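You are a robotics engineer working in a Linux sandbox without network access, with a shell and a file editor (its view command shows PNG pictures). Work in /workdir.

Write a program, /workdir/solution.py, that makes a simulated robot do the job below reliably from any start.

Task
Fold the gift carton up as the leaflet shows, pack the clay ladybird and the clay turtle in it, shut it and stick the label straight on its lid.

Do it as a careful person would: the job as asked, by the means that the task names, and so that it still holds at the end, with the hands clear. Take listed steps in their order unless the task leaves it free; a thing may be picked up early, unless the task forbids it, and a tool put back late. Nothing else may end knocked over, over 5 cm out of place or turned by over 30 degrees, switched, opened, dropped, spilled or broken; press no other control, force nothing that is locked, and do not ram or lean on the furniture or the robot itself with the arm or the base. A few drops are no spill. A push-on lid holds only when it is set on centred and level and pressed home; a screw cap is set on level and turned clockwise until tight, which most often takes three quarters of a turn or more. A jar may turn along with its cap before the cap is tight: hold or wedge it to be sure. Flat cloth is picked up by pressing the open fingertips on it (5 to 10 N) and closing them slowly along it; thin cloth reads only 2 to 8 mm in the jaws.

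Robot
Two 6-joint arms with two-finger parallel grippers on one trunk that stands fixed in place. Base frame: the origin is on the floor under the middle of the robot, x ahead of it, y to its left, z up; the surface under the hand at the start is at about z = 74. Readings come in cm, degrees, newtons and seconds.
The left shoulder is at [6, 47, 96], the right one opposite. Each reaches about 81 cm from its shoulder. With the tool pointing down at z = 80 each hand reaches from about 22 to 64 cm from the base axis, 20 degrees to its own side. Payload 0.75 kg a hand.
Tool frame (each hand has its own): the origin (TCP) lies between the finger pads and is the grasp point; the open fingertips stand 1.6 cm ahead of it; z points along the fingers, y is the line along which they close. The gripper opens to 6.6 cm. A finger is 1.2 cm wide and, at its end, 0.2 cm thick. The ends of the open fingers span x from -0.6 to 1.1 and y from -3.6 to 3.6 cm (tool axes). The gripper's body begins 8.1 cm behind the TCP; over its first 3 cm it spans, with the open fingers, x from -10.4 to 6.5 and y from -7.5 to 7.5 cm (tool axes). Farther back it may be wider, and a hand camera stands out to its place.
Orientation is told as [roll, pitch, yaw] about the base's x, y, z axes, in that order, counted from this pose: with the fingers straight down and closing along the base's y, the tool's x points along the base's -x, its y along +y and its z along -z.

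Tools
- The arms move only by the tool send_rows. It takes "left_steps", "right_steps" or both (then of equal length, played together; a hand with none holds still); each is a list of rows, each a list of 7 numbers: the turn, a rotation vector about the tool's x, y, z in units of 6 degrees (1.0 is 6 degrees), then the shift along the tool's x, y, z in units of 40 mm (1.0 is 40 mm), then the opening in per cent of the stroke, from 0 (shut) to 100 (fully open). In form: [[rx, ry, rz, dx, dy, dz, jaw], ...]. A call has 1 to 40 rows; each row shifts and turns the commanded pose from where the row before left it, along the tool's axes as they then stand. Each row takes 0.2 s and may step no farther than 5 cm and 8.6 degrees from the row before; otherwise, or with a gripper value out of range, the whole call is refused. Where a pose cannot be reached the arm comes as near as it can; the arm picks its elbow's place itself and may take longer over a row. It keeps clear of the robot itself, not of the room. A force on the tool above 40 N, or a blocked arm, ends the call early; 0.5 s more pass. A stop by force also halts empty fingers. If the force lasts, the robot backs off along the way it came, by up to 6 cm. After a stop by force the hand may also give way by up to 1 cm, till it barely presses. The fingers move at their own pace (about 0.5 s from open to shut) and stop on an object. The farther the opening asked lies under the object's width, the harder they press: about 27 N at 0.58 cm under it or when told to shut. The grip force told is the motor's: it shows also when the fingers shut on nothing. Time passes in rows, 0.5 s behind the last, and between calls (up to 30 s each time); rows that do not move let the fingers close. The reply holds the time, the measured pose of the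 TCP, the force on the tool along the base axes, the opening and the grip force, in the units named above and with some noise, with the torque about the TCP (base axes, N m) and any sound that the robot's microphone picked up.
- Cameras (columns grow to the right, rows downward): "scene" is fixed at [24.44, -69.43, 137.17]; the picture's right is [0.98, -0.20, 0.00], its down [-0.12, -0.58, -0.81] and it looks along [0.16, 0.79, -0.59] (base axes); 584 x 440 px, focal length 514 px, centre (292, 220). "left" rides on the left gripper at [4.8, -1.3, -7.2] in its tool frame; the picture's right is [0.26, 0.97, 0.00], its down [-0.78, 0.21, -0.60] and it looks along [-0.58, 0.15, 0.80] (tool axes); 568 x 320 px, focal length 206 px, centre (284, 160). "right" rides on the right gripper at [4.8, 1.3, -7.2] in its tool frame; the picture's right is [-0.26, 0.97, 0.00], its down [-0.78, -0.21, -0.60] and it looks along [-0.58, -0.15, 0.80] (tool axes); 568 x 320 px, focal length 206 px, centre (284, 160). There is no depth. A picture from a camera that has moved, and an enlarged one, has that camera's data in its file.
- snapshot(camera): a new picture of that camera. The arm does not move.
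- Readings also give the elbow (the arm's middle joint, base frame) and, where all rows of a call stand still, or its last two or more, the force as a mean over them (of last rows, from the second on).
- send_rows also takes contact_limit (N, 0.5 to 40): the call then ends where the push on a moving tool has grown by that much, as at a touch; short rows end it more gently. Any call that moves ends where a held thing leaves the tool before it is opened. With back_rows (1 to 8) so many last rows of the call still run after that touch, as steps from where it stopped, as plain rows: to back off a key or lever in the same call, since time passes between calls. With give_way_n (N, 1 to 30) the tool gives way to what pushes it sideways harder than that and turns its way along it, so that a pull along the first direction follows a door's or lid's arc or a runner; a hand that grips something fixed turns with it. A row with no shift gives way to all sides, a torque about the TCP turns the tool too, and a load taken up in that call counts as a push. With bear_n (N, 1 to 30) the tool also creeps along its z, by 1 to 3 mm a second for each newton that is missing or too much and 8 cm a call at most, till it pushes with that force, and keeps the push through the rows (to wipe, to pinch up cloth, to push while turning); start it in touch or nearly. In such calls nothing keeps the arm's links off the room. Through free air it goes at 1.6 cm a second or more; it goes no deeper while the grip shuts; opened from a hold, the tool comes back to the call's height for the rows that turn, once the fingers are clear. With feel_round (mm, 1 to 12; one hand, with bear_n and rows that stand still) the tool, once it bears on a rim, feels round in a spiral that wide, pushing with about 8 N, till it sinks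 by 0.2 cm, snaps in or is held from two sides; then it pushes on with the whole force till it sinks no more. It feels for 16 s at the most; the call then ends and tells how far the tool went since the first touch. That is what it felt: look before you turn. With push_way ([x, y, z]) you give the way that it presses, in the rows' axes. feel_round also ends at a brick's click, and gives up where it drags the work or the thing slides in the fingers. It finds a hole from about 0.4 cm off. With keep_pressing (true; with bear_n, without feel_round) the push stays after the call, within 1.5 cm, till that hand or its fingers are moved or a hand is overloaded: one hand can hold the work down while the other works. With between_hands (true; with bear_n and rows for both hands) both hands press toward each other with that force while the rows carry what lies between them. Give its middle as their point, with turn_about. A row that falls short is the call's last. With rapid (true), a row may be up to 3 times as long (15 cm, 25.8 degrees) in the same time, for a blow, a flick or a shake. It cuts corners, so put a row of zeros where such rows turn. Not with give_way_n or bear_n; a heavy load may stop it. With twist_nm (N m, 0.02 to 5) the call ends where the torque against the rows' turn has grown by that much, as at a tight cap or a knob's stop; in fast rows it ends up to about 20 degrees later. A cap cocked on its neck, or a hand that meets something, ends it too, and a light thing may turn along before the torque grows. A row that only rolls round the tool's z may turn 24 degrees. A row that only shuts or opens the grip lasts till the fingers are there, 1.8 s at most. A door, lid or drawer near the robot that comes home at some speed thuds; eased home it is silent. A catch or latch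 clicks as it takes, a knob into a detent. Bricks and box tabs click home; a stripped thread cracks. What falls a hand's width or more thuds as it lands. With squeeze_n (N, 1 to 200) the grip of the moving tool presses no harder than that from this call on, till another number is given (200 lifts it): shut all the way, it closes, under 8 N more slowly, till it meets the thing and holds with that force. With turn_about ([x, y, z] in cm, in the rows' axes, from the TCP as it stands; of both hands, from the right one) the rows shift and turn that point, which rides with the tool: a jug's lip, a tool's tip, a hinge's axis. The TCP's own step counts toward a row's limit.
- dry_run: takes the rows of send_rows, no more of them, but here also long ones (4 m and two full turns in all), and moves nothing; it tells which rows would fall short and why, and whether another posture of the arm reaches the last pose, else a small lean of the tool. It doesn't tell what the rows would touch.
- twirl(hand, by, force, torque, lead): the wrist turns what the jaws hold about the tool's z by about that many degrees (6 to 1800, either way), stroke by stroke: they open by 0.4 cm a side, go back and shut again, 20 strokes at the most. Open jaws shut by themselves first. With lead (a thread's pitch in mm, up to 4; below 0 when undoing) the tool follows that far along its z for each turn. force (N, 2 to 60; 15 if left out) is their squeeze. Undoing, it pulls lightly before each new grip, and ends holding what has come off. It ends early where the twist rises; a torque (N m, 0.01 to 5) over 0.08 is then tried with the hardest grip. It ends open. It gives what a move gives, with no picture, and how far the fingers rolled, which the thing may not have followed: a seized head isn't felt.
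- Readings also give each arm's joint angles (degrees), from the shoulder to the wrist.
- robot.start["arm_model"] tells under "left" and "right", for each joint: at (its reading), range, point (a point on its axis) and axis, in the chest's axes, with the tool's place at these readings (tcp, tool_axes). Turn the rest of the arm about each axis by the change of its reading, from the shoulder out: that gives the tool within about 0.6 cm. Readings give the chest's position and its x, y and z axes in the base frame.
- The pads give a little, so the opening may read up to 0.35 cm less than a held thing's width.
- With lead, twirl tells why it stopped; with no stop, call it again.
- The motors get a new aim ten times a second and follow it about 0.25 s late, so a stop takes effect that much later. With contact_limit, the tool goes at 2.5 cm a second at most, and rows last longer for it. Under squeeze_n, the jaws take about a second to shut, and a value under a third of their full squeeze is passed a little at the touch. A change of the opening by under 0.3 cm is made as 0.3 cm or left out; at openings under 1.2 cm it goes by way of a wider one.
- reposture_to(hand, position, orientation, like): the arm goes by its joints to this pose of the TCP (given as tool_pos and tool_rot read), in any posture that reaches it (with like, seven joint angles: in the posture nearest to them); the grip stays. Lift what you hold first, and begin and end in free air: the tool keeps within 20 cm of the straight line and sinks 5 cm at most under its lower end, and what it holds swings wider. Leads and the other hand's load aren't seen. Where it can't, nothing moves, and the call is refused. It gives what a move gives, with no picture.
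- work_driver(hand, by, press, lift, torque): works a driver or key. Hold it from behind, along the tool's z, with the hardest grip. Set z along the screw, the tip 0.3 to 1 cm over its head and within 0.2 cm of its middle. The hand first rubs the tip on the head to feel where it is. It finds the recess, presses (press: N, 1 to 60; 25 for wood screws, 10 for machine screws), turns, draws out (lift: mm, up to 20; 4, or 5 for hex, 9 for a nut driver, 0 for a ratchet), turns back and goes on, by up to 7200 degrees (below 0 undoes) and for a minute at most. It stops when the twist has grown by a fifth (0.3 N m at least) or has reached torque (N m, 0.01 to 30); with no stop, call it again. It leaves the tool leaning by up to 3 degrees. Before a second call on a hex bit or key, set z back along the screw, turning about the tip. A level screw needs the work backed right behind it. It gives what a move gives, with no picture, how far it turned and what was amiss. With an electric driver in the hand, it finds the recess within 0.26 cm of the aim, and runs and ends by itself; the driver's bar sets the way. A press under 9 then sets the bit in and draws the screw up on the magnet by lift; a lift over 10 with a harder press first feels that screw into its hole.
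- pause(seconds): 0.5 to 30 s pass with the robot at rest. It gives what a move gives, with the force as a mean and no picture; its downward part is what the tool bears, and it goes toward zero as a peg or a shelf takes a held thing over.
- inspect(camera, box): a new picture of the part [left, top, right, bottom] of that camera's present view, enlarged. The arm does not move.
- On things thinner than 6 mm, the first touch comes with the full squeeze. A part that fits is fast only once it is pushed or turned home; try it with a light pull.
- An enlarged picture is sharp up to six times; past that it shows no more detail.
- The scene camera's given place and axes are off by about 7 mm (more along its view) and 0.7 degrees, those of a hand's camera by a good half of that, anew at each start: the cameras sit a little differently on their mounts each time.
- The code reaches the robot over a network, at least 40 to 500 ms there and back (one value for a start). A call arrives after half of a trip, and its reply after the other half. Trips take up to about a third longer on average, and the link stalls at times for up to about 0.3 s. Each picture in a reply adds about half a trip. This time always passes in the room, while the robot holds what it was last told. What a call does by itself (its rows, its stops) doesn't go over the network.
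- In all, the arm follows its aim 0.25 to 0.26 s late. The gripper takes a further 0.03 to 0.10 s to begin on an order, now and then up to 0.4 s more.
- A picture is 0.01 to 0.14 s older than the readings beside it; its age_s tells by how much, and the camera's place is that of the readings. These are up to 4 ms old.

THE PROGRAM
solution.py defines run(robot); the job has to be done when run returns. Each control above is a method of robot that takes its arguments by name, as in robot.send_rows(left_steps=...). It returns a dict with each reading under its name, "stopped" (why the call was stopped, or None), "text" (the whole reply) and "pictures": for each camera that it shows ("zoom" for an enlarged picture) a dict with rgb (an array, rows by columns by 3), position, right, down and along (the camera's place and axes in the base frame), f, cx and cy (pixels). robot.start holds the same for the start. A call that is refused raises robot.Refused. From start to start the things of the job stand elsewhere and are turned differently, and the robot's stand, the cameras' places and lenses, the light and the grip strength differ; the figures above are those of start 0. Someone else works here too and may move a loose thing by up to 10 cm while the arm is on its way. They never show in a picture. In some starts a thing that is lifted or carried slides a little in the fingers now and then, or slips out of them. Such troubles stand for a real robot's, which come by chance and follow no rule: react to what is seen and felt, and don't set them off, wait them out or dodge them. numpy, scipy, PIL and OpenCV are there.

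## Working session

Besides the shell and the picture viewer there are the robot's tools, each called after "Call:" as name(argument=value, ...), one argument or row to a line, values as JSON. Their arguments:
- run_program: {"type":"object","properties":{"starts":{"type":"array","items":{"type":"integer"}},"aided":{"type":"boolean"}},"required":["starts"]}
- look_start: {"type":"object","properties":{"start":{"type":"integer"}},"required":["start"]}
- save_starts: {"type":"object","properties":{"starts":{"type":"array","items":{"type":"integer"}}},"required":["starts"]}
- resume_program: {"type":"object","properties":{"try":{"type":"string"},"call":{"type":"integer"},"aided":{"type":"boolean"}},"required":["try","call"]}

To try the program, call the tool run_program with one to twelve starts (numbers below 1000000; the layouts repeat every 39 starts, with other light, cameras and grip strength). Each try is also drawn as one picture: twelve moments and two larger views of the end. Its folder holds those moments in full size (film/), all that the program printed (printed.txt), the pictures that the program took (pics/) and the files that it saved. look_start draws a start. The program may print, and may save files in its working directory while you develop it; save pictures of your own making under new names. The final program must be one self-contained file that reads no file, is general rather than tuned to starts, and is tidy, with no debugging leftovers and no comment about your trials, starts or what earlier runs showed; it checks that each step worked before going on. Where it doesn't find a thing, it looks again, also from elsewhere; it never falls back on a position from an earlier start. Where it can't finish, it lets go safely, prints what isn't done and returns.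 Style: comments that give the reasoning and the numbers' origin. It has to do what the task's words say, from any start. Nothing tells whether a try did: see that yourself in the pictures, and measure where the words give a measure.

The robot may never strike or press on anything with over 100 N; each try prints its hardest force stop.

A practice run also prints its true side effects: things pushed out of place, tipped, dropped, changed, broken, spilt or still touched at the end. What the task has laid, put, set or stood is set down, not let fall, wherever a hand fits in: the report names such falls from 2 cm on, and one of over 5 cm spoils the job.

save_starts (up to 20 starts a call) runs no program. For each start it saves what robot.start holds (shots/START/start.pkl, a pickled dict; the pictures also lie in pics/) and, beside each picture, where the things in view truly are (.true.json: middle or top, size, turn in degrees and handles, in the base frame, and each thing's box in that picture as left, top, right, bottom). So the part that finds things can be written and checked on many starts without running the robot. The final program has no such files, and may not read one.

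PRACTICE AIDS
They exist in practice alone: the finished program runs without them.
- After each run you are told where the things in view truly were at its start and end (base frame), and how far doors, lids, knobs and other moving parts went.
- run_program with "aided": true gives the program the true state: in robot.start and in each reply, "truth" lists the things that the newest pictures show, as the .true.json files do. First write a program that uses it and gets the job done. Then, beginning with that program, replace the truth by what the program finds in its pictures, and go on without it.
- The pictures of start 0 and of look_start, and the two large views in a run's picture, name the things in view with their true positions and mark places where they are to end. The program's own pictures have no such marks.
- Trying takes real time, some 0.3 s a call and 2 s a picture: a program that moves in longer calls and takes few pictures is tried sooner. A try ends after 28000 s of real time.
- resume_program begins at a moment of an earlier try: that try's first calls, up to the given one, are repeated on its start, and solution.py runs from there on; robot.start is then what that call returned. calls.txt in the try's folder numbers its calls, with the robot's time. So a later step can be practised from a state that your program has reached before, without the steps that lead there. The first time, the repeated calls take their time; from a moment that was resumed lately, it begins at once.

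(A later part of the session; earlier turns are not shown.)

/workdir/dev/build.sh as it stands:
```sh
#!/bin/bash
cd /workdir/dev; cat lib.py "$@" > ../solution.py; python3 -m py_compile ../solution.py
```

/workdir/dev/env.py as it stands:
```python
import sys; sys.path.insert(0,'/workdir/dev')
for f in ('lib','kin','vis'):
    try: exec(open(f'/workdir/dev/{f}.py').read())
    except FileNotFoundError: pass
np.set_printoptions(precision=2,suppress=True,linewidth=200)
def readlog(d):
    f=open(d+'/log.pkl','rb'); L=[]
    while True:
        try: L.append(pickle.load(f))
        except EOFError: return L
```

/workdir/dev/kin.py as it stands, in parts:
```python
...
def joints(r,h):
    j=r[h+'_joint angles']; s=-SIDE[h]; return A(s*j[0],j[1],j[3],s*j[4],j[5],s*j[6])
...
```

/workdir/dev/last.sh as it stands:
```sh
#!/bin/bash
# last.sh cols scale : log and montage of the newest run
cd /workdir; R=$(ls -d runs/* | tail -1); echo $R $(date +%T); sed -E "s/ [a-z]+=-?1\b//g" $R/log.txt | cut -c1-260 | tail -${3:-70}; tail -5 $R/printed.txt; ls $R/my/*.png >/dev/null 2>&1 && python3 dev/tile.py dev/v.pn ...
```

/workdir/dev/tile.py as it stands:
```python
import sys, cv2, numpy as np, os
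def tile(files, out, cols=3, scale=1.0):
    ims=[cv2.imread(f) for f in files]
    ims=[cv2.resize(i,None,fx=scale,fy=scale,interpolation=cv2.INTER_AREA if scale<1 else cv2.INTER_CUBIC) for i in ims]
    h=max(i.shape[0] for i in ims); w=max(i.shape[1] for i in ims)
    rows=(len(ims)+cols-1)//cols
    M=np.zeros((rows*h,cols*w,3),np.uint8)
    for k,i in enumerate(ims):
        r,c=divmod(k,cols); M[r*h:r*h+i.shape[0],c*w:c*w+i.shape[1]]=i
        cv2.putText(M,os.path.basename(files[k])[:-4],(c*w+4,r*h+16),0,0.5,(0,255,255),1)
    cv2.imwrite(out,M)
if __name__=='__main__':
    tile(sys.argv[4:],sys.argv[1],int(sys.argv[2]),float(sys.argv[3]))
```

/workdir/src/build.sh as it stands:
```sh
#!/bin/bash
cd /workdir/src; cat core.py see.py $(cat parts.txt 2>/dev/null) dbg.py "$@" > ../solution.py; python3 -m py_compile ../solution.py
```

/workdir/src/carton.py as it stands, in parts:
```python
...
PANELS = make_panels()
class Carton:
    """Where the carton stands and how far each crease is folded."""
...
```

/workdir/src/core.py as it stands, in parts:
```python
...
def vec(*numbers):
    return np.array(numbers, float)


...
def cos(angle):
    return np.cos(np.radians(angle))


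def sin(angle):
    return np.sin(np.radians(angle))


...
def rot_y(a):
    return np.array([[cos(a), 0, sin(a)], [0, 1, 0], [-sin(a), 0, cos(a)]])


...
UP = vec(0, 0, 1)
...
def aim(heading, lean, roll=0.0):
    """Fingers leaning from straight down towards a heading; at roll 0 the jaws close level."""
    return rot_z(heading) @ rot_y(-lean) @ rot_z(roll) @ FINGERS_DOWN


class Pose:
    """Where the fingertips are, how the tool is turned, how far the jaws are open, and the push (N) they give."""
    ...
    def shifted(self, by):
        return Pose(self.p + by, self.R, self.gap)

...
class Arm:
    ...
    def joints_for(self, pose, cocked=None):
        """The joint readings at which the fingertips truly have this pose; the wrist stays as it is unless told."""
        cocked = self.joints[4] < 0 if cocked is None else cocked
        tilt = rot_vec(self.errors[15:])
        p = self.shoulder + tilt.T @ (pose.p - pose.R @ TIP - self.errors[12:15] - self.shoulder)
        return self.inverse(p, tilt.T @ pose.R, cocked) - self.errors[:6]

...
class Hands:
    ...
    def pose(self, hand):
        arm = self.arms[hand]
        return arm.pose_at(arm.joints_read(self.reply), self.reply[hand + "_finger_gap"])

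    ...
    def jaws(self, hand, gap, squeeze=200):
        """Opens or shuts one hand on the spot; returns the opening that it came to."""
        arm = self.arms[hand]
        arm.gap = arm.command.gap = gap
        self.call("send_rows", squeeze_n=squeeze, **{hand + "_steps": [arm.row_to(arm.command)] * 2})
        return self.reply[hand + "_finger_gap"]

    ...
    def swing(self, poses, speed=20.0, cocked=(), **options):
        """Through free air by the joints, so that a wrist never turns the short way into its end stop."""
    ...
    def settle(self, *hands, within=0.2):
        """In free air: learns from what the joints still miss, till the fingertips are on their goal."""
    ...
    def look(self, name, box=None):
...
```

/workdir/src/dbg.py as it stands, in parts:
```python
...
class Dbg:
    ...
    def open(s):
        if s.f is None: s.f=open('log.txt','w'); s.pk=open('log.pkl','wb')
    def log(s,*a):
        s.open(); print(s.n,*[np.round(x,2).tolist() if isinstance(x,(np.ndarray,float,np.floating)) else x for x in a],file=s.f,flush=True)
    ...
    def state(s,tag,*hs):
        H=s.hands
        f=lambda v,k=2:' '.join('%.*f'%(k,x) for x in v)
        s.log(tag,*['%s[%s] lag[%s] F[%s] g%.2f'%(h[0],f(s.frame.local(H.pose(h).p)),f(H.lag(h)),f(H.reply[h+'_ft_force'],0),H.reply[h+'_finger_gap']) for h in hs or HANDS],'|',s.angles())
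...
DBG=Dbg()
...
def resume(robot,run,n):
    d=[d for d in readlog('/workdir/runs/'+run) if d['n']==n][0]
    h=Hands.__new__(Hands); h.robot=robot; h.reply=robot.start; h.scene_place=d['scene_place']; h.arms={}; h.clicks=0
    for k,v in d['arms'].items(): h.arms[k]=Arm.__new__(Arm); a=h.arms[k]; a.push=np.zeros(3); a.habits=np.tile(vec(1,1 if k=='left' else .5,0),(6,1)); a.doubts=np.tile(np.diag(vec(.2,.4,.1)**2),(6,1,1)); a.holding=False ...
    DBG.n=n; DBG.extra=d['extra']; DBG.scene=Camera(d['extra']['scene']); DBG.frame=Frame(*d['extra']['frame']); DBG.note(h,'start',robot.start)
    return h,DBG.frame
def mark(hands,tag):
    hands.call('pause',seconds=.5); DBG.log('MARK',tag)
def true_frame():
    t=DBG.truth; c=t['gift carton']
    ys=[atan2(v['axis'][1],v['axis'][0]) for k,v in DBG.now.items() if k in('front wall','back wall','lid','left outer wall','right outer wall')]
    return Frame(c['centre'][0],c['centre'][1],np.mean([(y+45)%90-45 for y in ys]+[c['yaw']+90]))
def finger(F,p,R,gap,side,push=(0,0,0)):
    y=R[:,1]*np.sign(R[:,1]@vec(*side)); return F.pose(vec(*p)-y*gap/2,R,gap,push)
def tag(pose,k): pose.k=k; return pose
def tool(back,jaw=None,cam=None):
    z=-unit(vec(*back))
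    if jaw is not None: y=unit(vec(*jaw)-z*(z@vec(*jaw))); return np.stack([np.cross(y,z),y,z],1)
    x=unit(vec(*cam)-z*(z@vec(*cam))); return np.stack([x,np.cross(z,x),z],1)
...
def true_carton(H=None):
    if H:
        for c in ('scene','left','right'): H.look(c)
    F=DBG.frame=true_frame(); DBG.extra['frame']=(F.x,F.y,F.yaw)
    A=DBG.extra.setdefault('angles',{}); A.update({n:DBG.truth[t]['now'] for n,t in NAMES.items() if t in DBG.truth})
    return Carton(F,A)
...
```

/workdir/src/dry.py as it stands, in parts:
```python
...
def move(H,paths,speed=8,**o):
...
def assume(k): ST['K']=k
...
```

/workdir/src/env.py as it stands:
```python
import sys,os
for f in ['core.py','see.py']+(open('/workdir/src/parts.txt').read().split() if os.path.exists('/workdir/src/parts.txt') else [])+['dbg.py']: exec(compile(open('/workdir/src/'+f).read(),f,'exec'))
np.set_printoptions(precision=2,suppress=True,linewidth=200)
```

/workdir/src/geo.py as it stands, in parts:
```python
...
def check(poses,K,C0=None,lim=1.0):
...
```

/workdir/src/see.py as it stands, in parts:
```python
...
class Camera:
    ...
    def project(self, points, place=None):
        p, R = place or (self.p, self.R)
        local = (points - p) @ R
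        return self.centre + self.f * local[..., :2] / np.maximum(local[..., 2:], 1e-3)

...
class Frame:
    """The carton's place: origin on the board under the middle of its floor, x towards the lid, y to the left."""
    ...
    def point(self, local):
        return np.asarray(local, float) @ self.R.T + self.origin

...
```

View /workdir/dev/v.png

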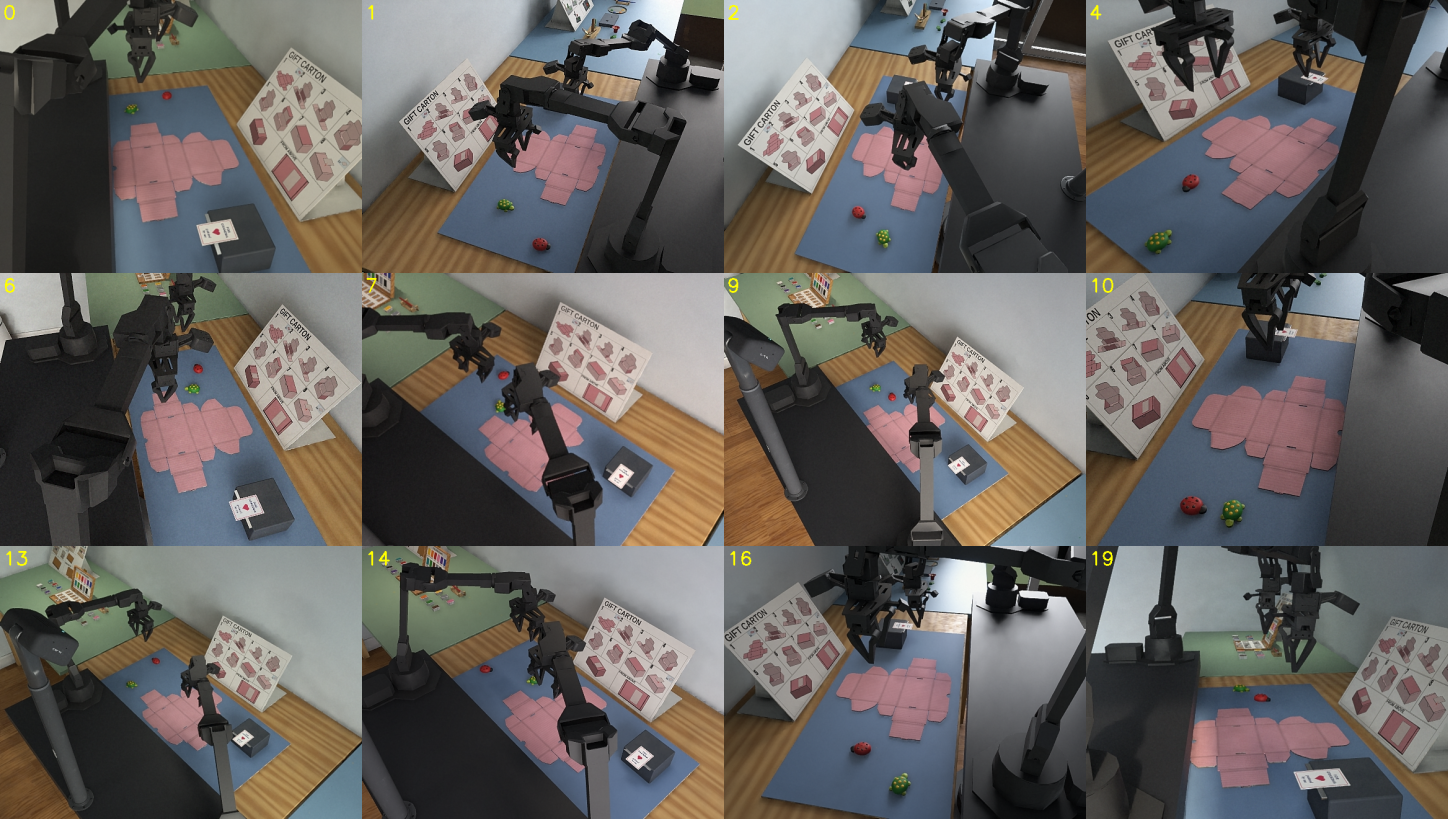

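```bash
cd /workdir/src && cat > lab.py <<'E'
def lab_R(th,psi=40):
    z=rot_y(th)@vec(cos(psi),sin(psi),0); return tool(-z,cam=rot_y(th)@vec(-sin(psi),cos(psi),0))
def zl(H,P,half=7):
    c=H.look('left'); u,v=c.project(P); k=half*c.f/np.linalg.norm(P-c.p); H.look('left',[max(u-k*1.77,0),max(v-k,0),min(u+k*1.77,568),min(v+k,320)]); t=DBG.truth['label']; DBG.log(t['centre'],t['size'],t['yaw'],t['tilt'],t['foot_top_z'])
def run(robot):
    H,F=resume(robot,'047_start3',347); K=Carton(F,{n:90 for n in PANELS}); assume(K); DBG.hide='lbe lfe rbe rfe liw riw low row fw bw lwt rwt llw rlw'.split(); h='right'
    global zl
    if robot is None: zl=lambda *a:None
    L=Frame(43.9,-31.9,0,0,7.5); P=L.point((0,0,0))
    def pin(th,gap=0,out=0,x=-2.4,z=0): R=lab_R(th); return L.pose(vec(x,0,z)-out*vec(1,0,0),R,gap)
    H.swing({'left':Pose((42,-8,93),aim(-80,62,-90),6.6),h:pin(15,3,6,z=5)},cocked=['left',h]); H.move({h:pin(15,3,4)}); H.settle(h); zl(H,P); H.look(h)
    H.move({h:pin(15,3,0,z=.2)},speed=4); zl(H,P); mark(H,'at'); H.move({h:pin(15,1,0)},speed=2); H.jaws(h,0); DBG.state('pinched',h); zl(H,P)
    for a in (10,25,40):
        H.move({h:pin(max(a,15),x=3.75-6.15*cos(a),z=6.15*sin(a))},speed=2); DBG.state('peel%d'%a,h); zl(H,P)
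    H.move({h:pin(35,x=-1,z=8)},speed=3); DBG.state('off',h); zl(H,P+4*UP); H.look(h); mark(H,'peeled')
E
cat g.py lab.py > x18.py; Q=1 python3 dry.py x18.py 0,0
```

```text
1 L119 [-30, -10, 115, 44, 14, 24] [30, -10, 115, -18, 14, 49]
2 L119 [-48, 35, 83, 98, -28, 7] [4, 24, 163, -36, -84, 95]
3 L119 [-48, 35, 83, 98, -28, 7] [4, 40, 156, -36, -91, 90]
4 L120 [-48, 35, 83, 98, -28, 7] [3, 37, 149, -37, -83, 96]
5 L120 [-48, 35, 83, 98, -28, 7] [3, 38, 149, -37, -83, 96], r.f+/label 0.3, r.f-/label 0.1
6 L122 [-48, 35, 83, 98, -28, 7] [3, 35, 149, -38, -82, 97], r.f-/label 0.1
7 L122 [-48, 35, 83, 98, -28, 7] [3, 23, 149, -42, -65, 112]
8 L122 [-48, 35, 83, 98, -28, 7] [2, 13, 144, -60, -46, 142]
9 L123 [-48, 35, 83, 98, -28, 7] [2, 5, 145, -61, -45, 143]
```

```bash
cd /workdir/src; ./build.sh x18.py
```

```text
(no output)
```

Call:
resume_program(
  try="047_start3",
  call=348,
  aided=true,
)

```text
start 3: the program ran to its end; ended at 845 s after 30 calls; force stops 0; side effects: gift label is still touched; picture: runs/048_start3/film.png
truly, at the start (base frame, cm): gift carton middle [33.5, 0.1, 74.7], turned -90.0 degrees; clay ladybird middle [50.1, 21.9, 75.5], turned -81.0 degrees; gift carton inside top [33.9, 0.1, 74.9], turned -90.0 degrees; clay turtle middle [49.0, 34.8, 75.5], turned -90.0 degrees; label middle [43.9, -32.0, 82.1], turned -90.0 degrees; gift carton right outer wall middle [33.4, -11.2, 74.7], turned to 0.0 degrees (shut 90.0, open 0.0); gift carton right wall top middle [33.4, -14.5, 74.7], turned to -0.0 degrees (shut 90.0, open 0.0); gift carton right inner wall middle [33.4, -17.7, 74.7], turned to -0.0 degrees (shut 90.0, open 0.0); gift carton right front ear middle [25.7, -10.0, 74.7], turned to -0.0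 degrees (shut 90.0, open 0.0); gift carton right back ear middle [41.1, -10.1, 74.7], turned to 0.0 degrees (shut 90.0, open 0.0); gift carton front wall middle [25.7, 0.1, 74.7], turned to 0.0 degrees (shut 90.0, open 0.0); gift carton back wall middle [41.4, 0.0, 74.7], turned to -0.0 degrees (shut 90.0, open 0.0); blue craft board middle [41.0, 0.0, 74.3], turned -90.0 degrees; gift carton left inner wall middle [33.6, 17.8, 74.7], turned to -0.0 degrees (shut 90.0, open 0.0); gift carton right lid wing middle [49.0, -9.3, 74.7], turned to 0.0 degrees (shut 90.0, open 0.0); gift carton left wall top middle [33.5, 14.6, 74.7], turned to -0.0 degrees (shut 90.0, open 0.0)
truly, at the end (base frame, cm): label middle [44.8, -32.0, 88.6], turned -90.0 degrees; label feeder middle [48.4, -32.0, 78.3], turned -90.0 degrees; gift carton right wall top middle [33.5, -6.2, 80.6], turned to 93.8 degrees (shut 90.0, open 0.0); gift carton right outer wall middle [33.5, -6.5, 77.7], turned to 89.5 degrees (shut 90.0, open 0.0); gift carton right inner wall middle [33.5, -5.8, 77.7], turned to 85.5 degrees (shut 90.0, open 0.0); gift carton lid middle [32.7, 1.8, 80.4], turned to 91.5 degrees (shut 90.0, open 0.0); gift carton back wall middle [37.5, 2.3, 77.7], turned to 91.3 degrees (shut 90.0, open 0.0); blue craft board middle [40.9, 0.1, 74.3], turned -90.0 degrees; gift carton front wall middle [27.8, 1.3, 77.7], turned to 89.1 degrees (shut 90.0, open 0.0); gift carton left wall top middle [31.9, 9.8, 80.7], turned to 86.1 degrees (shut 90.0, open 0.0); gift carton left inner wall middle [31.9, 9.4, 77.8], turned to 93.2 degrees (shut 90.0, open 0.0); leaflet middle [76.3, -1.9, 87.3], turned -87.0 degrees
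truly, parts that move: gift carton right outer wall turns from 90 (shut) to 0 (open) degrees: 0 at the start, 0 to 89.6 on the way, 89.5 at the end; gift carton right wall top turns from 90 (shut) to 0 (open) degrees: -0 at the start, -0 to 93.9 on the way, 93.8 at the end; gift carton right inner wall turns from 90 (shut) to 0 (open) degrees: -0 at the start, -0 to 85.5 on the way, 85.5 at the end; gift carton right front ear turns from 90 (shut) to 0 (open) degrees: -0 at the start, -0 to -0 on the way, -0 at the end; gift carton right back ear turns from 90 (shut) to 0 (open) degrees: 0 at the start, 0 to 0 on the way, 0 at the end; gift carton front wall turns from 90 (shut) to 0 (open) degrees: 0 at the start, 0 to 89.5 on the way, 89.1 at the end; gift carton back wall turns from 90 (shut) to 0 (open) degrees: -0 at the start, -0 to 91.3 on the way, 91.3 at the end; gift carton left inner wall turns from 90 (shut) to 0 (open) degrees: -0 at the start, -0 to 93.2 on the way, 93.2 at the end
```

```bash
cd /workdir && dev/last.sh 4 0.6
```

```text
runs/048_start3 15:27:31
354 [43.9, -31.9, 82.1] [5.0, 7.5, 0.0] -90.0 0 [82.1, 82.2]
358 [43.9, -31.9, 82.1] [5.0, 7.5, 0.0] -90.0 0 [82.1, 82.2]
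359 MARK at
361 pinched r[5.37 -34.51 7.72] lag[0.03 -0.09 0.22] F[-7 -3 5] g0.04 | lid=92 tf=88
363 [43.9, -31.9, 82.4] [5.0, 7.5, 0.0] -90.0 0 [82.1, 82.7]
364 peel10 r[5.48 -34.62 8.47] lag[0.07 -0.19 -0.10] F[2 -1 -11] g0.04 | lid=92 tf=88
366 [44.1, -32.0, 82.8] [5.0, 7.5, 0.0] -91.0 10 [82.1, 83.5]
367 peel25 r[5.90 -34.64 10.00] lag[-0.00 -0.16 -0.10] F[-4 0 -9] g0.04 | lid=92 tf=88
369 [44.3, -32.0, 83.7] [5.0, 7.5, 0.0] -91.0 25 [82.1, 85.3]
370 peel40 r[6.72 -34.64 11.34] lag[-0.05 -0.09 -0.12] F[-0 -1 -8] g0.04 | lid=92 tf=88
372 [44.9, -32.0, 84.5] [5.0, 7.5, 0.0] -91.0 40 [82.1, 87.0]
373 off r[6.70 -34.67 15.41] lag[-0.03 -0.12 -0.09] F[7 1 -7] g0.04 | lid=92 tf=88
375 [44.8, -32.0, 88.6] [5.0, 7.5, 0.0] -90.0 39 [86.2, 91.0]
377 MARK peeled
```

View /workdir/dev/v.png

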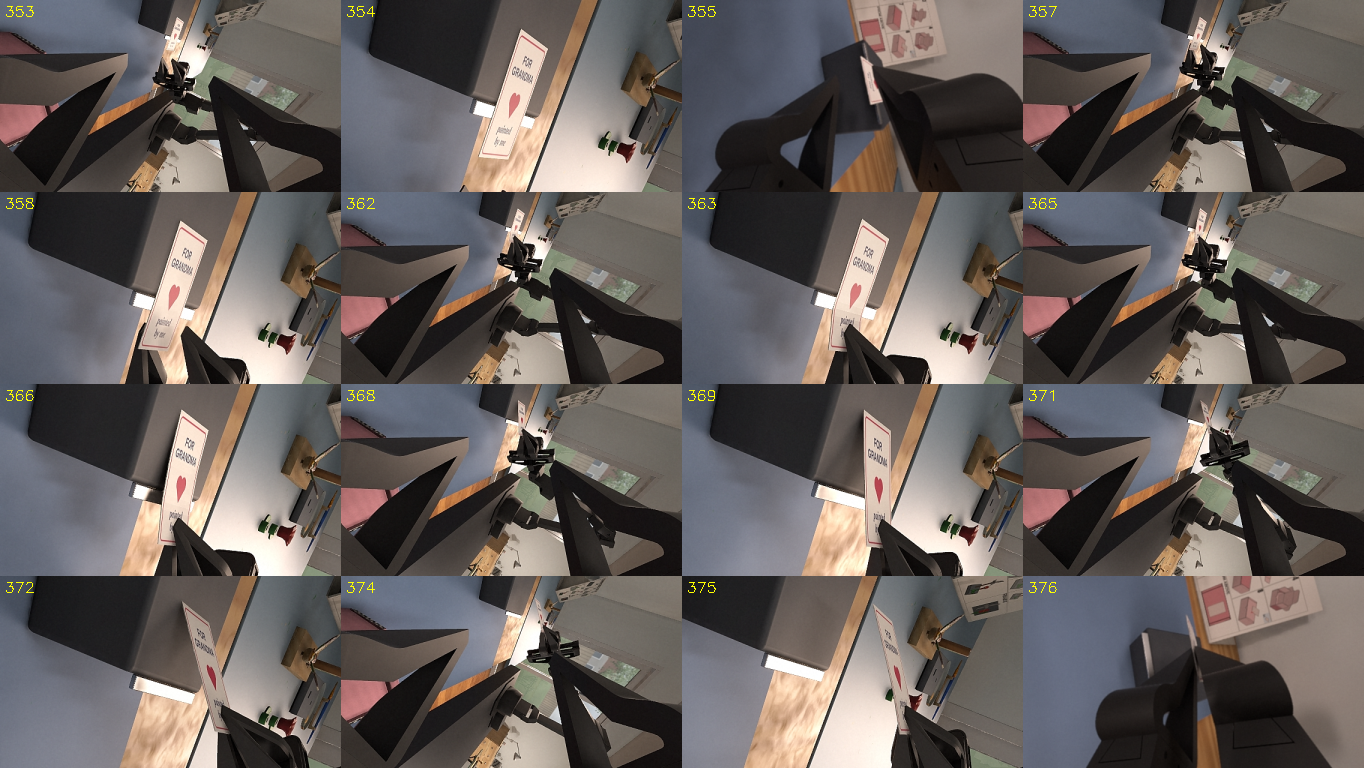

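```bash
cd /workdir/src && tail -1 ../runs/048_start3/calls.txt; python3 - <<'E'
s=open('lab.py').read(); s=s[:s.index('def run')]+'''def run(robot):
    H,F=resume(robot,'048_start3',377); K=Carton(F,{n:90 for n in PANELS}); assume(K); DBG.hide='lbe lfe rbe rfe liw riw low row fw bw lwt rwt llw rlw'.split(); h='right'
    global zl
    if robot is None: zl=lambda *a:None
    def pin(th,gap=0,out=0,x=-2.4,z=0): return finger(F,vec(x-out,-2,6+z),lab_R(th),gap,(0,0,-1))
    def dab(x,y=0,z=0,push=0): return F.pose((x,y-2,6+z),rot_y(8)@aim(-90,32,-90),0,(0,0,-push))
    P=F.point((0,-2,6))
    H.swing({'left':F.pose((3,8,14),rot_y(8)@aim(-90,40,-90),6.6)}); H.move({h:[pin(25,z=7).shifted((0,-12,0)),pin(20,z=3.5,x=-2.2)]}); H.settle(h); zl(H,P)
    H.move({h:pin(17,z=1.7,x=-2.2)},speed=2); DBG.state('touch',h); zl(H,P); H.move({h:pin(15,z=.6)},speed=2); DBG.state('laid',h); zl(H,P); mark(H,'laid')
    H.move({'left':[dab(2.3,z=2.5),dab(2.3,z=.2),dab(2.3,push=8)]},speed=4); DBG.state('held'); H.look(h); DBG.log(DBG.truth['label'])
    H.move({h:[pin(15,1.2,z=.5),pin(15,1.2,3,z=.3)]},speed=2); DBG.state('out'); H.look(h); DBG.log(DBG.truth['label']); H.move({h:pin(20,6.6,4,z=3).shifted((0,-4,0))}); H.look(h); DBG.log(DBG.truth['label'])
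    H.move({'left':[dab(2.3),dab(2.3,z=1),F.pose((3,8,14),rot_y(8)@aim(-90,40,-90),6.6)]},speed=4); zl(H,P)
    for x in (1,-1,-3):
        H.move({'left':[dab(x,z=1.5),dab(x,z=.1),dab(x,push=10),dab(x),dab(x,z=1.5)]},speed=4); H.look(h); DBG.log(DBG.truth['label'])
    H.move({'left':F.pose((3,8,14),rot_y(8)@aim(-90,40,-90),6.6)},speed=4); zl(H,P); DBG.state('end'); mark(H,'label')
'''
open('lab.py','w').write(s)
E
cat g.py lab.py > x18.py; Q=1 python3 dry.py x18.py 0,0
```

```text
378 844.5 s pause
1 L120 [-30, -10, 115, 21, -14, 90] [2, 5, 145, -61, -45, 143]
2 L120 [-38, 15, 113, -55, 41, 173] [2, 5, 145, -61, -45, 143], l UNREACH [-38.  15. 113. -55.  41. 173.]
3 L120 l UNREACH [-38.  15. 113. -55.  41. 173.], r.rail/stand 0.6, [-38, 15, 113, -55, 41, 173] [71, 34, 124, 28, -55, 93]
4 L121 [-38, 15, 113, -55, 41, 173] [71, 39, 123, 27, -61, 93], l UNREACH [-38.  15. 113. -55.  41. 173.], r.wrist/stand 0.0
5 L121 [-38, 15, 113, -55, 41, 173] [72, 42, 122, 27, -64, 93], l UNREACH [-38.  15. 113. -55.  41. 173.], r.f-/front -0.6, r.f-/lid -0.6, r.f-/tuck -0.6, r.wrist/stand -1.5
6 L122 r.f-/front -0.6, r.f-/lid -0.6, r.f-/tuck -0.6, r.wrist/stand -1.5, [-49, 36, 91, -41, 37, 153] [72, 42, 122, 27, -64, 93]
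7 L123 r.f-/front -0.7, r.f-/lid -0.7, r.f-/tuck -0.7, r.wrist/stand -2.0, r.rail/stand -1.6, [-49, 36, 91, -41, 37, 153] [76, 41, 125, 32, -66, 92], r.f-/stand 0.5, r.d405/stand 0.3
8 L123 r.f-/stand -0.1, r.rail/stand -1.9, r.wrist/stand -0.1, [-49, 36, 91, -41, 37, 153] [74, 25, 136, 30, -58, 93]
9 L124 r.f-/stand 0.6, r.rail/stand -0.7, [-38, 15, 113, -55, 41, 173] [74, 25, 136, 30, -58, 93], l UNREACH [-38.  15. 113. -55.  41. 173.]
10 L126 r.f-/stand 0.6, r.rail/stand -0.7, [-51, 33, 92, -40, 37, 150] [74, 25, 136, 30, -58, 93]
11 L126 r.f-/stand 0.6, r.rail/stand -0.7, [-53, 32, 95, -41, 35, 150] [74, 25, 136, 30, -58, 93]
12 L126 r.f-/stand 0.6, r.rail/stand -0.7, [-55, 30, 98, -42, 33, 149] [74, 25, 136, 30, -58, 93]
13 L127 r.f-/stand 0.6, r.rail/stand -0.7, [-38, 15, 113, -55, 41, 173] [74, 25, 136, 30, -58, 93], l UNREACH [-38.  15. 113. -55.  41. 173.]
```

```bash
cd /workdir/src && cat > /tmp/s1.py <<'E'
import sys; sys.path.insert(0,'/workdir/src')
from geo import *
def lab_R(th,psi=40):
    z=rot_y(th)@vec(cos(psi),sin(psi),0); return tool(-z,cam=rot_y(th)@vec(-sin(psi),cos(psi),0))
ARMS['right'].joints[4]=-1
for psi in (40,50,60):
  for th,z in ((25,1.2),(30,1.3),(36,1.4)):
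    for Y in (-6,12.5):
        F=Frame(33,Y,0); K=Carton(F,{n:90 for n in PANELS})
        for gap,out in ((0,0),(1,2)):
            R=lab_R(th,psi); p=finger(F,vec(-2.2,-2,6+z)-out*R[:,2],R,gap,(0,0,-1))
            if Y<0 or out==0: print(psi,th,Y,out,np.round(p.p-21.6*p.R[:,2]),np.round(ARMS['right'].joints_for(p)),[c for c in check({'right':p},K,lim=4) if 'stand' in c or 'UNR' in c or 'f-/lid' in c or 'board' in c])
E
python3 /tmp/s1.py
```

```text
40 25 -6 0 [ 16. -22.  89.] [ 68.  32. 137.  28. -61. 101.] ['r.f-/stand 2.5', 'r.f-/lid 0.1', 'r.rail/board 2.8', 'r.rail/stand 0.2', 'r.cam/stand 3.3', 'r.d405/stand 2.0', 'r.wrist/stand 0.8']
40 25 -6 2 [ 15. -23.  90.] [ 70.  29. 140.  29. -62. 101.] ['r.f-/stand 1.3', 'r.rail/board 3.9', 'r.rail/stand -0.9', 'r.cam/stand 3.7', 'r.d405/stand 1.8', 'r.wrist/stand 1.2']
40 25 12.5 0 [16. -3. 89.] [ 77.  47.  95.  52. -42.  75.] ['r.f-/stand 2.3', 'r.f-/lid 0.1', 'r.rail/board 2.8', 'r.rail/stand 0.2', 'r.cam/stand 3.3', 'r.d405/stand 2.0', 'r.wrist/stand 0.8', 'r.fore/stand 2.8']
40 30 -6 0 [ 16. -22.  90.] [ 67.  29. 137.  26. -55. 104.] ['r.f-/stand 2.4', 'r.rail/board 3.6', 'r.rail/stand 0.1', 'r.d405/stand 2.7', 'r.wrist/stand 1.7']
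40 30 -6 2 [ 15. -23.  91.] [ 68.  26. 141.  27. -55. 104.] ['r.f-/stand 2.2', 'r.rail/stand -1.0', 'r.d405/stand 2.6', 'r.wrist/stand 2.0']
40 30 12.5 0 [16. -3. 90.] [ 76.  45.  95.  54. -37.  76.] ['r.f-/stand 2.4', 'r.rail/board 3.6', 'r.rail/stand 0.1', 'r.d405/stand 2.7', 'r.wrist/stand 1.7', 'r.fore/stand 3.7']
40 36 -6 0 [ 17. -22.  92.] [ 65.  26. 137.  23. -47. 108.] ['r.f-/stand 3.6', 'r.rail/stand 0.0', 'r.d405/stand 3.2', 'r.wrist/stand 2.5']
40 36 -6 2 [ 16. -23.  93.] [ 66.  22. 140.  24. -47. 107.] ['r.f-/stand 2.8', 'r.rail/stand -0.4', 'r.d405/stand 3.5', 'r.wrist/stand 2.9']
40 36 12.5 0 [17. -3. 92.] [ 75.  43.  95.  57. -31.  76.] ['r.f-/stand 3.6', 'r.rail/stand 0.0', 'r.d405/stand 3.2', 'r.wrist/stand 2.5']
50 25 -6 0 [ 18. -25.  88.] [ 61.  35. 139.   8. -67. 109.] ['r.f-/stand 3.1', 'r.f-/lid -0.3', 'r.rail/board 2.1', 'r.rail/stand 1.1', 'r.cam/stand 3.3', 'r.d405/stand 3.1', 'r.wrist/stand 0.8', 'r.fore/stand 3.6']
50 25 -6 2 [ 17. -26.  89.] [ 61.  32. 143.   9. -69. 109.] ['r.f-/stand 2.0', 'r.rail/board 3.1', 'r.rail/stand 0.3', 'r.cam/stand 3.7', 'r.d405/stand 2.5', 'r.wrist/stand 1.2']
50 25 12.5 0 [18. -6. 88.] [ 73.  46. 100.  29. -43.  93.] ['r.f-/stand 2.9', 'r.f-/lid -0.3', 'r.rail/board 2.1', 'r.rail/stand 1.0', 'r.cam/stand 3.3', 'r.d405/stand 3.0', 'r.wrist/stand 0.8', 'r.fore/stand 2.3']
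50 30 -6 0 [ 19. -25.  89.] [ 60.  32. 139.   6. -62. 113.] ['r.f-/stand 2.8', 'r.f-/lid -0.0', 'r.rail/board 2.8', 'r.rail/stand 0.8', 'r.d405/stand 3.1', 'r.wrist/stand 1.6']
50 30 -6 2 [ 18. -26.  90.] [ 60.  29. 143.   6. -63. 113.] ['r.f-/stand 2.4', 'r.rail/board 3.9', 'r.rail/stand 0.2', 'r.d405/stand 3.6', 'r.wrist/stand 2.0']
50 30 12.5 0 [19. -6. 89.] [ 72.  45. 100.  29. -38.  97.] ['r.f-/stand 2.6', 'r.f-/lid -0.0', 'r.rail/board 2.8', 'r.rail/stand 1.1', 'r.d405/stand 3.1', 'r.wrist/stand 1.6', 'r.fore/stand 3.0']
50 36 -6 0 [ 20. -25.  90.] [ 58.  29. 139.   3. -55. 118.] ['r.f-/stand 3.6', 'r.f-/lid 0.3', 'r.rail/board 3.7', 'r.rail/stand 0.9', 'r.wrist/stand 2.5']
50 36 -6 2 [ 19. -26.  91.] [ 58.  25. 143.   2. -56. 119.] ['r.f-/stand 3.5', 'r.rail/stand 0.2', 'r.wrist/stand 2.9']
50 36 12.5 0 [20. -6. 90.] [ 71.  43. 100.  27. -33. 102.] ['r.f-/stand 3.6', 'r.f-/lid 0.3', 'r.rail/board 3.7', 'r.rail/stand 0.9', 'r.wrist/stand 2.5', 'r.fore/stand 3.7']
60 25 -6 0 [ 21. -27.  86.] [ 53.  38. 138. -10. -73. 113.] ['r.f-/stand 3.8', 'r.f-/lid -0.5', 'r.rail/board 1.4', 'r.rail/stand 2.3', 'r.cam/stand 3.3', 'r.d405/board 3.7', 'r.wrist/stand 0.8', 'r.fore/stand 2.6']
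60 25 -6 2 [ 20. -28.  87.] [ 52.  35. 142. -11. -75. 112.] ['r.f-/stand 3.3', 'r.f-/lid 0.2', 'r.rail/board 2.3', 'r.rail/stand 1.6', 'r.cam/stand 3.7', 'r.wrist/stand 1.2', 'r.fore/stand 3.6']
60 25 12.5 0 [21. -8. 86.] [ 68.  47. 102.   8. -47. 108.] ['r.f-/stand 4.0', 'r.f-/lid -0.5', 'r.rail/board 1.4', 'r.rail/stand 2.1', 'r.cam/stand 3.3', 'r.d405/board 3.7', 'r.wrist/stand 0.8', 'r.fore/stand 1.4']
60 30 -6 0 [ 21. -27.  87.] [ 52.  35. 138. -12. -69. 118.] ['r.f-/stand 3.5', 'r.f-/lid -0.4', 'r.rail/board 2.0', 'r.rail/stand 1.7', 'r.d405/board 3.6', 'r.wrist/stand 1.6', 'r.fore/stand 3.3']
60 30 -6 2 [ 21. -28.  88.] [ 51.  33. 142. -13. -71. 118.] ['r.f-/stand 2.9', 'r.rail/board 2.9', 'r.rail/stand 1.2', 'r.d405/stand 3.8', 'r.wrist/stand 2.0']
60 30 12.5 0 [21. -8. 87.] [ 68.  46. 102.   6. -43. 113.] ['r.f-/stand 3.6', 'r.f-/lid -0.4', 'r.rail/board 2.0', 'r.rail/stand 1.8', 'r.d405/board 3.6', 'r.wrist/stand 1.6', 'r.fore/stand 2.0']
60 36 -6 0 [ 22. -27.  88.] [ 51.  33. 138. -15. -65. 124.] ['r.f-/stand 3.6', 'r.f-/lid -0.2', 'r.rail/board 2.7', 'r.rail/stand 1.8', 'r.d405/board 3.5', 'r.wrist/stand 2.5']
60 36 -6 2 [ 22. -28.  89.] [ 49.  30. 142. -16. -66. 124.] ['r.f-/stand 3.6', 'r.rail/board 3.7', 'r.rail/stand 1.6', 'r.wrist/stand 2.9']
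60 36 12.5 0 [22. -8. 88.] [ 67.  45. 102.   3. -39. 120.] ['r.f-/stand 3.6', 'r.f-/lid -0.2', 'r.rail/board 2.7', 'r.rail/stand 2.1', 'r.d405/board 3.5', 'r.wrist/stand 2.5', 'r.fore/stand 2.6']
```

```bash
cd /workdir/src && python3 - <<'E'
s=open('lab.py').read(); s=s[:s.index('def run')]+'''def run(robot):
    H,F=resume(robot,'048_start3',377); K=Carton(F,{n:90 for n in PANELS}); assume(K); DBG.hide='lbe lfe rbe rfe liw riw low row fw bw lwt rwt llw rlw'.split(); h='right'
    global zl
    if robot is None: zl=lambda *a:None
    def top(F,z=0,push=0): return tag(F.pose((0,0,6+z),rot_y(-5)@aim(0,0,0),6.6,(0,0,-push)),Carton(F,K.angles))
    G=Frame(38,4,18); H.swing({'left':top(F,4)}); H.move({'left':[top(F),top(F,0,8),top(G,0,8),top(G),top(G,4)]},speed=4); K=true_carton(H); F=K.frame; DBG.log(F.numbers); mark(H,'dragged')
    def pin(th,gap=0,out=0,x=-2.2,z=0): R=lab_R(th); return finger(F,vec(x,-2,6+z)-out*(rot_y(th)[:,0]),R,gap,(0,0,-1))
    def dab(x,y=0,z=0,push=0): return F.pose((x,y-2,6+z),aim(-100,30,0),0,(0,0,-push))
    P=F.point((0,-2,6)); view=F.pose((3,7,14),aim(-100,35,0),6.6)
    H.swing({'left':view}); H.move({h:[pin(30,z=7).shifted((0,-12,0)),pin(28,z=4,x=-1.7)]}); H.settle(h); zl(H,P)
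    H.move({h:pin(26,z=2.5,x=-1.8)},speed=2); DBG.state('touch',h); zl(H,P); H.move({h:pin(26,z=1.2)},speed=2); DBG.state('laid',h); zl(H,P); mark(H,'laid')
    H.move({'left':[dab(2.7,z=2.5),dab(2.7,z=.2),dab(2.7,push=8)]},speed=4); DBG.state('held'); H.look(h); DBG.log(DBG.truth['label'])
    H.move({h:[pin(26,1.2,z=1.2),pin(26,1.2,2.5,z=1.2)]},speed=2); DBG.state('out'); H.look(h); DBG.log(DBG.truth['label']); H.move({h:pin(30,6.6,3,z=3).shifted((0,-4,0))}); H.look(h); DBG.log(DBG.truth['label'])
    H.move({'left':[dab(2.7),dab(2.7,z=1),view]},speed=4); zl(H,P)
    for x in (1,-1,-3):
        H.move({'left':[dab(x,z=1.5),dab(x,z=.1),dab(x,push=10),dab(x),dab(x,z=1.5)]},speed=4); H.look(h); DBG.log(DBG.truth['label'])
    H.move({'left':view},speed=4); zl(H,P); DBG.state('end'); mark(H,'label')
'''
open('lab.py','w').write(s)
E
cat g.py lab.py > x18.py; Q=1 python3 dry.py x18.py 0,0; ./build.sh x18.py
```

```text
1 L118 [-30, -10, 115, 51, -14, -31] [2, 5, 145, -61, -45, 143]
2 L118 [-61, 39, 70, 5, 70, -68] [2, 5, 145, -61, -45, 143]
3 L118 [-55, 41, 65, 5, 72, -74] [2, 5, 145, -61, -45, 143]
4 L122 [-37, 16, 108, -42, 37, 75] [2, 5, 145, -61, -45, 143]
5 L122 [-37, 16, 108, -42, 37, 75] [55, 34, 114, -10, -37, 115]
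6 L123 [-37, 16, 108, -42, 37, 75] [55, 37, 114, -8, -42, 112]
7 L123 [-37, 16, 108, -42, 37, 75] [56, 39, 114, -8, -44, 111]
8 L124 [-45, 37, 87, -32, 35, 60] [56, 39, 114, -8, -44, 111]
9 L125 [-45, 37, 87, -32, 35, 60] [57, 34, 119, -5, -44, 110]
10 L125 [-45, 37, 87, -32, 35, 60] [52, 23, 124, -16, -35, 120]
11 L126 [-37, 16, 108, -42, 37, 75] [52, 23, 124, -16, -35, 120]
12 L128 [-47, 34, 89, -30, 35, 57] [52, 23, 124, -16, -35, 120]
13 L128 [-49, 33, 91, -30, 33, 55] [52, 23, 124, -16, -35, 120]
14 L128 l.f+/lid -0.3, [-51, 32, 94, -29, 31, 53] [52, 23, 124, -16, -35, 120]
15 L129 [-37, 16, 108, -42, 37, 75] [52, 23, 124, -16, -35, 120]
```

Call:
resume_program(
  try="048_start3",
  call=378,
  aided=true,
)

```text
start 3: the program crashed; ended at 860 s after 7 calls; force stops 0; side effects: gift label is still touched; picture: runs/049_start3/film.png
truly, at the start (base frame, cm): gift carton middle [33.5, 0.1, 74.7], turned -90.0 degrees; clay ladybird middle [50.1, 21.9, 75.5], turned -81.0 degrees; gift carton inside top [33.9, 0.1, 74.9], turned -90.0 degrees; clay turtle middle [49.0, 34.8, 75.5], turned -90.0 degrees; label middle [43.9, -32.0, 82.1], turned -90.0 degrees; gift carton right outer wall middle [33.4, -11.2, 74.7], turned to 0.0 degrees (shut 90.0, open 0.0); gift carton right wall top middle [33.4, -14.5, 74.7], turned to -0.0 degrees (shut 90.0, open 0.0); gift carton right inner wall middle [33.4, -17.7, 74.7], turned to -0.0 degrees (shut 90.0, open 0.0); gift carton right front ear middle [25.7, -10.0, 74.7], turned to -0.0 degrees (shut 90.0, open 0.0); gift carton right back ear middle [41.1, -10.1, 74.7], turned to 0.0 degrees (shut 90.0, open 0.0); gift carton front wall middle [25.7, 0.1, 74.7], turned to 0.0 degrees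 (shut 90.0, open 0.0); gift carton back wall middle [41.4, 0.0, 74.7], turned to -0.0 degrees (shut 90.0, open 0.0); blue craft board middle [41.0, 0.0, 74.3], turned -90.0 degrees; gift carton left inner wall middle [33.6, 17.8, 74.7], turned to -0.0 degrees (shut 90.0, open 0.0); gift carton right lid wing middle [49.0, -9.3, 74.7], turned to 0.0 degrees (shut 90.0, open 0.0); gift carton left wall top middle [33.5, 14.6, 74.7], turned to -0.0 degrees (shut 90.0, open 0.0)
truly, at the end (base frame, cm): label middle [44.7, -32.0, 88.6], turned -91.0 degrees; gift carton lid middle [37.5, 3.5, 80.4], turned to 91.5 degrees (shut 90.0, open 0.0); gift carton back wall middle [42.0, 5.1, 77.7], turned to 91.3 degrees (shut 90.0, open 0.0); gift carton left wall top middle [34.9, 11.1, 80.7], turned to 86.1 degrees (shut 90.0, open 0.0); gift carton right wall top middle [40.0, -4.1, 80.6], turned to 93.8 degrees (shut 90.0, open 0.0); gift carton front wall middle [32.8, 2.0, 77.7], turned to 89.1 degrees (shut 90.0, open 0.0); gift carton left lid wing middle [35.4, 10.2, 78.3], turned to 95.8 degrees (shut 90.0, open 0.0); gift carton right lid wing middle [39.7, -2.8, 78.3], turned to 102.2 degrees (shut 90.0, open 0.0); gift carton left inner wall middle [35.0, 10.8, 77.8], turned to 93.2 degrees (shut 90.0, open 0.0); gift carton right inner wall middle [39.9, -3.7, 77.7], turned to 85.5 degrees (shut 90.0, open 0.0); gift carton left outer wall middle [34.8, 11.5, 77.7], turned to 89.5 degrees (shut 90.0, open 0.0); gift carton left front ear middle [32.3, 10.3, 77.6], turned to 89.4 degrees (shut 90.0, open 0.0); gift carton right outer wall middle [40.1, -4.4, 77.7], turned to 89.5 degrees (shut 90.0, open 0.0); blue craft board middle [40.9, 0.1, 74.3], turned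 -90.0 degrees; label feeder middle [48.4, -32.0, 78.3], turned -90.0 degrees; leaflet middle [76.3, -1.9, 87.3], turned -87.0 degrees
truly, parts that move: gift carton right outer wall turns from 90 (shut) to 0 (open) degrees: 0 at the start, 0 to 89.5 on the way, 89.5 at the end; gift carton right wall top turns from 90 (shut) to 0 (open) degrees: -0 at the start, -0 to 93.8 on the way, 93.8 at the end; gift carton right inner wall turns from 90 (shut) to 0 (open) degrees: -0 at the start, -0 to 85.5 on the way, 85.5 at the end; gift carton right front ear turns from 90 (shut) to 0 (open) degrees: -0 at the start, -0 to -0 on the way, -0 at the end; gift carton right back ear turns from 90 (shut) to 0 (open) degrees: 0 at the start, 0 to 0 on the way, 0 at the end; gift carton front wall turns from 90 (shut) to 0 (open) degrees: 0 at the start, 0 to 89.1 on the way, 89.1 at the end; gift carton back wall turns from 90 (shut) to 0 (open) degrees: -0 at the start, -0 to 91.3 on the way, 91.3 at the end; gift carton left inner wall turns from 90 (shut) to 0 (open) degrees: -0 at the start, -0 to 93.2 on the way, 93.2 at the end
Traceback (most recent call last):
  File "solution.py", line 937, in run
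    G=Frame(38,4,18); H.swing({'left':top(F,4)}); H.move({'left':[top(F),top(F,0,8),top(G,0,8),top(G),top(G,4)]},speed=4); K=true_carton(H); F=K.frame; DBG.log(F.numbers); mark(H,'dragged')
                                                                                                                             ~~~~~~~~~~~^^^
  File "solution.py", line 816, in true_carton
    F=DBG.frame=true_frame(); DBG.extra['frame']=(F.x,F.y,F.yaw)
                ~~~~~~~~~~^^
  File "solution.py", line 801, in true_frame
    t=DBG.truth; c=t['gift carton']
                   ~^^^^^^^^^^^^^^^
KeyError: 'gift carton'
```

```bash
cd /workdir/src && python3 - <<'E'
s=open('dbg.py').read()
s=s.replace("t=DBG.truth; c=t['gift carton']\n","t=DBG.truth; c=t['gift carton'] if t.get('lid',{}).get('now',0)<85 else t['lid']\n").replace("+[c['yaw']+90]","+([c['yaw']+90] if 'yaw' in c else [])")
open('dbg.py','w').write(s)
E
./build.sh x18.py
```

```text
(no output)
```

Call:
resume_program(
  try="048_start3",
  call=378,
  aided=true,
)

```text
start 3: the program ran to its end; ended at 913 s after 40 calls; force stops 0; side effects: none; picture: runs/050_start3/film.png
truly, at the start (base frame, cm): gift carton middle [33.5, 0.1, 74.7], turned -90.0 degrees; clay ladybird middle [50.1, 21.9, 75.5], turned -81.0 degrees; gift carton inside top [33.9, 0.1, 74.9], turned -90.0 degrees; clay turtle middle [49.0, 34.8, 75.5], turned -90.0 degrees; label middle [43.9, -32.0, 82.1], turned -90.0 degrees; gift carton right outer wall middle [33.4, -11.2, 74.7], turned to 0.0 degrees (shut 90.0, open 0.0); gift carton right wall top middle [33.4, -14.5, 74.7], turned to -0.0 degrees (shut 90.0, open 0.0); gift carton right inner wall middle [33.4, -17.7, 74.7], turned to -0.0 degrees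 (shut 90.0, open 0.0); gift carton right front ear middle [25.7, -10.0, 74.7], turned to -0.0 degrees (shut 90.0, open 0.0); gift carton right back ear middle [41.1, -10.1, 74.7], turned to 0.0 degrees (shut 90.0, open 0.0); gift carton front wall middle [25.7, 0.1, 74.7], turned to 0.0 degrees (shut 90.0, open 0.0); gift carton back wall middle [41.4, 0.0, 74.7], turned to -0.0 degrees (shut 90.0, open 0.0); blue craft board middle [41.0, 0.0, 74.3], turned -90.0 degrees; gift carton left inner wall middle [33.6, 17.8, 74.7], turned to -0.0 degrees (shut 90.0, open 0.0); gift carton right lid wing middle [49.0, -9.3, 74.7], turned to 0.0 degrees (shut 90.0, open 0.0); gift carton left wall top middle [33.5, 14.6, 74.7], turned to -0.0 degrees (shut 90.0, open 0.0)
truly, at the end (base frame, cm): gift carton middle [37.5, 3.4, 74.7], turned -72.0 degrees; label middle [38.0, 1.4, 80.6], turned -72.0 degrees; gift carton right wall top middle [40.0, -4.2, 80.6], turned to 93.8 degrees (shut 90.0, open 0.0); gift carton left wall top middle [35.0, 11.1, 80.7], turned to 86.1 degrees (shut 90.0, open 0.0); gift carton right lid wing middle [39.8, -2.9, 78.3], turned to 102.2 degrees (shut 90.0, open 0.0); gift carton right inner wall middle [39.9, -3.8, 77.7], turned to 85.5 degrees (shut 90.0, open 0.0); gift carton left lid wing middle [35.4, 10.1, 78.3], turned to 95.8 degrees (shut 90.0, open 0.0); gift carton lid middle [37.5, 3.5, 80.4], turned to 91.5 degrees (shut 90.0, open 0.0); gift carton right outer wall middle [40.1, -4.5, 77.7], turned to 89.5 degrees (shut 90.0, open 0.0); gift carton left inner wall middle [35.1, 10.7, 77.8], turned to 93.2 degrees (shut 90.0, open 0.0); gift carton left outer wall middle [34.9, 11.4, 77.7], turned to 89.5 degrees (shut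 90.0, open 0.0); gift carton front wall middle [32.8, 1.9, 77.7], turned to 89.1 degrees (shut 90.0, open 0.0); gift carton tuck flap middle [33.1, 2.0, 77.6], turned to 88.1 degrees (shut 90.0, open 0.0); gift carton back wall middle [42.1, 5.0, 77.7], turned to 91.3 degrees (shut 90.0, open 0.0); blue craft board middle [40.9, 0.1, 74.3], turned -90.0 degrees; label feeder middle [48.4, -32.0, 78.3], turned -90.0 degrees
truly, parts that move: gift carton right outer wall turns from 90 (shut) to 0 (open) degrees: 0 at the start, 0 to 89.5 on the way, 89.5 at the end; gift carton right wall top turns from 90 (shut) to 0 (open) degrees: -0 at the start, -0 to 93.8 on the way, 93.8 at the end; gift carton right inner wall turns from 90 (shut) to 0 (open) degrees: -0 at the start, -0 to 85.5 on the way, 85.5 at the end; gift carton right front ear turns from 90 (shut) to 0 (open) degrees: -0 at the start, -0 to -0 on the way, -0 at the end; gift carton right back ear turns from 90 (shut) to 0 (open) degrees: 0 at the start, 0 to 0 on the way, 0 at the end; gift carton front wall turns from 90 (shut) to 0 (open) degrees: 0 at the start, 0 to 89.3 on the way, 89.1 at the end; gift carton back wall turns from 90 (shut) to 0 (open) degrees: -0 at the start, -0 to 91.3 on the way, 91.3 at the end; gift carton left inner wall turns from 90 (shut) to 0 (open) degrees: -0 at the start, -0 to 93.2 on the way, 93.2 at the end
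```

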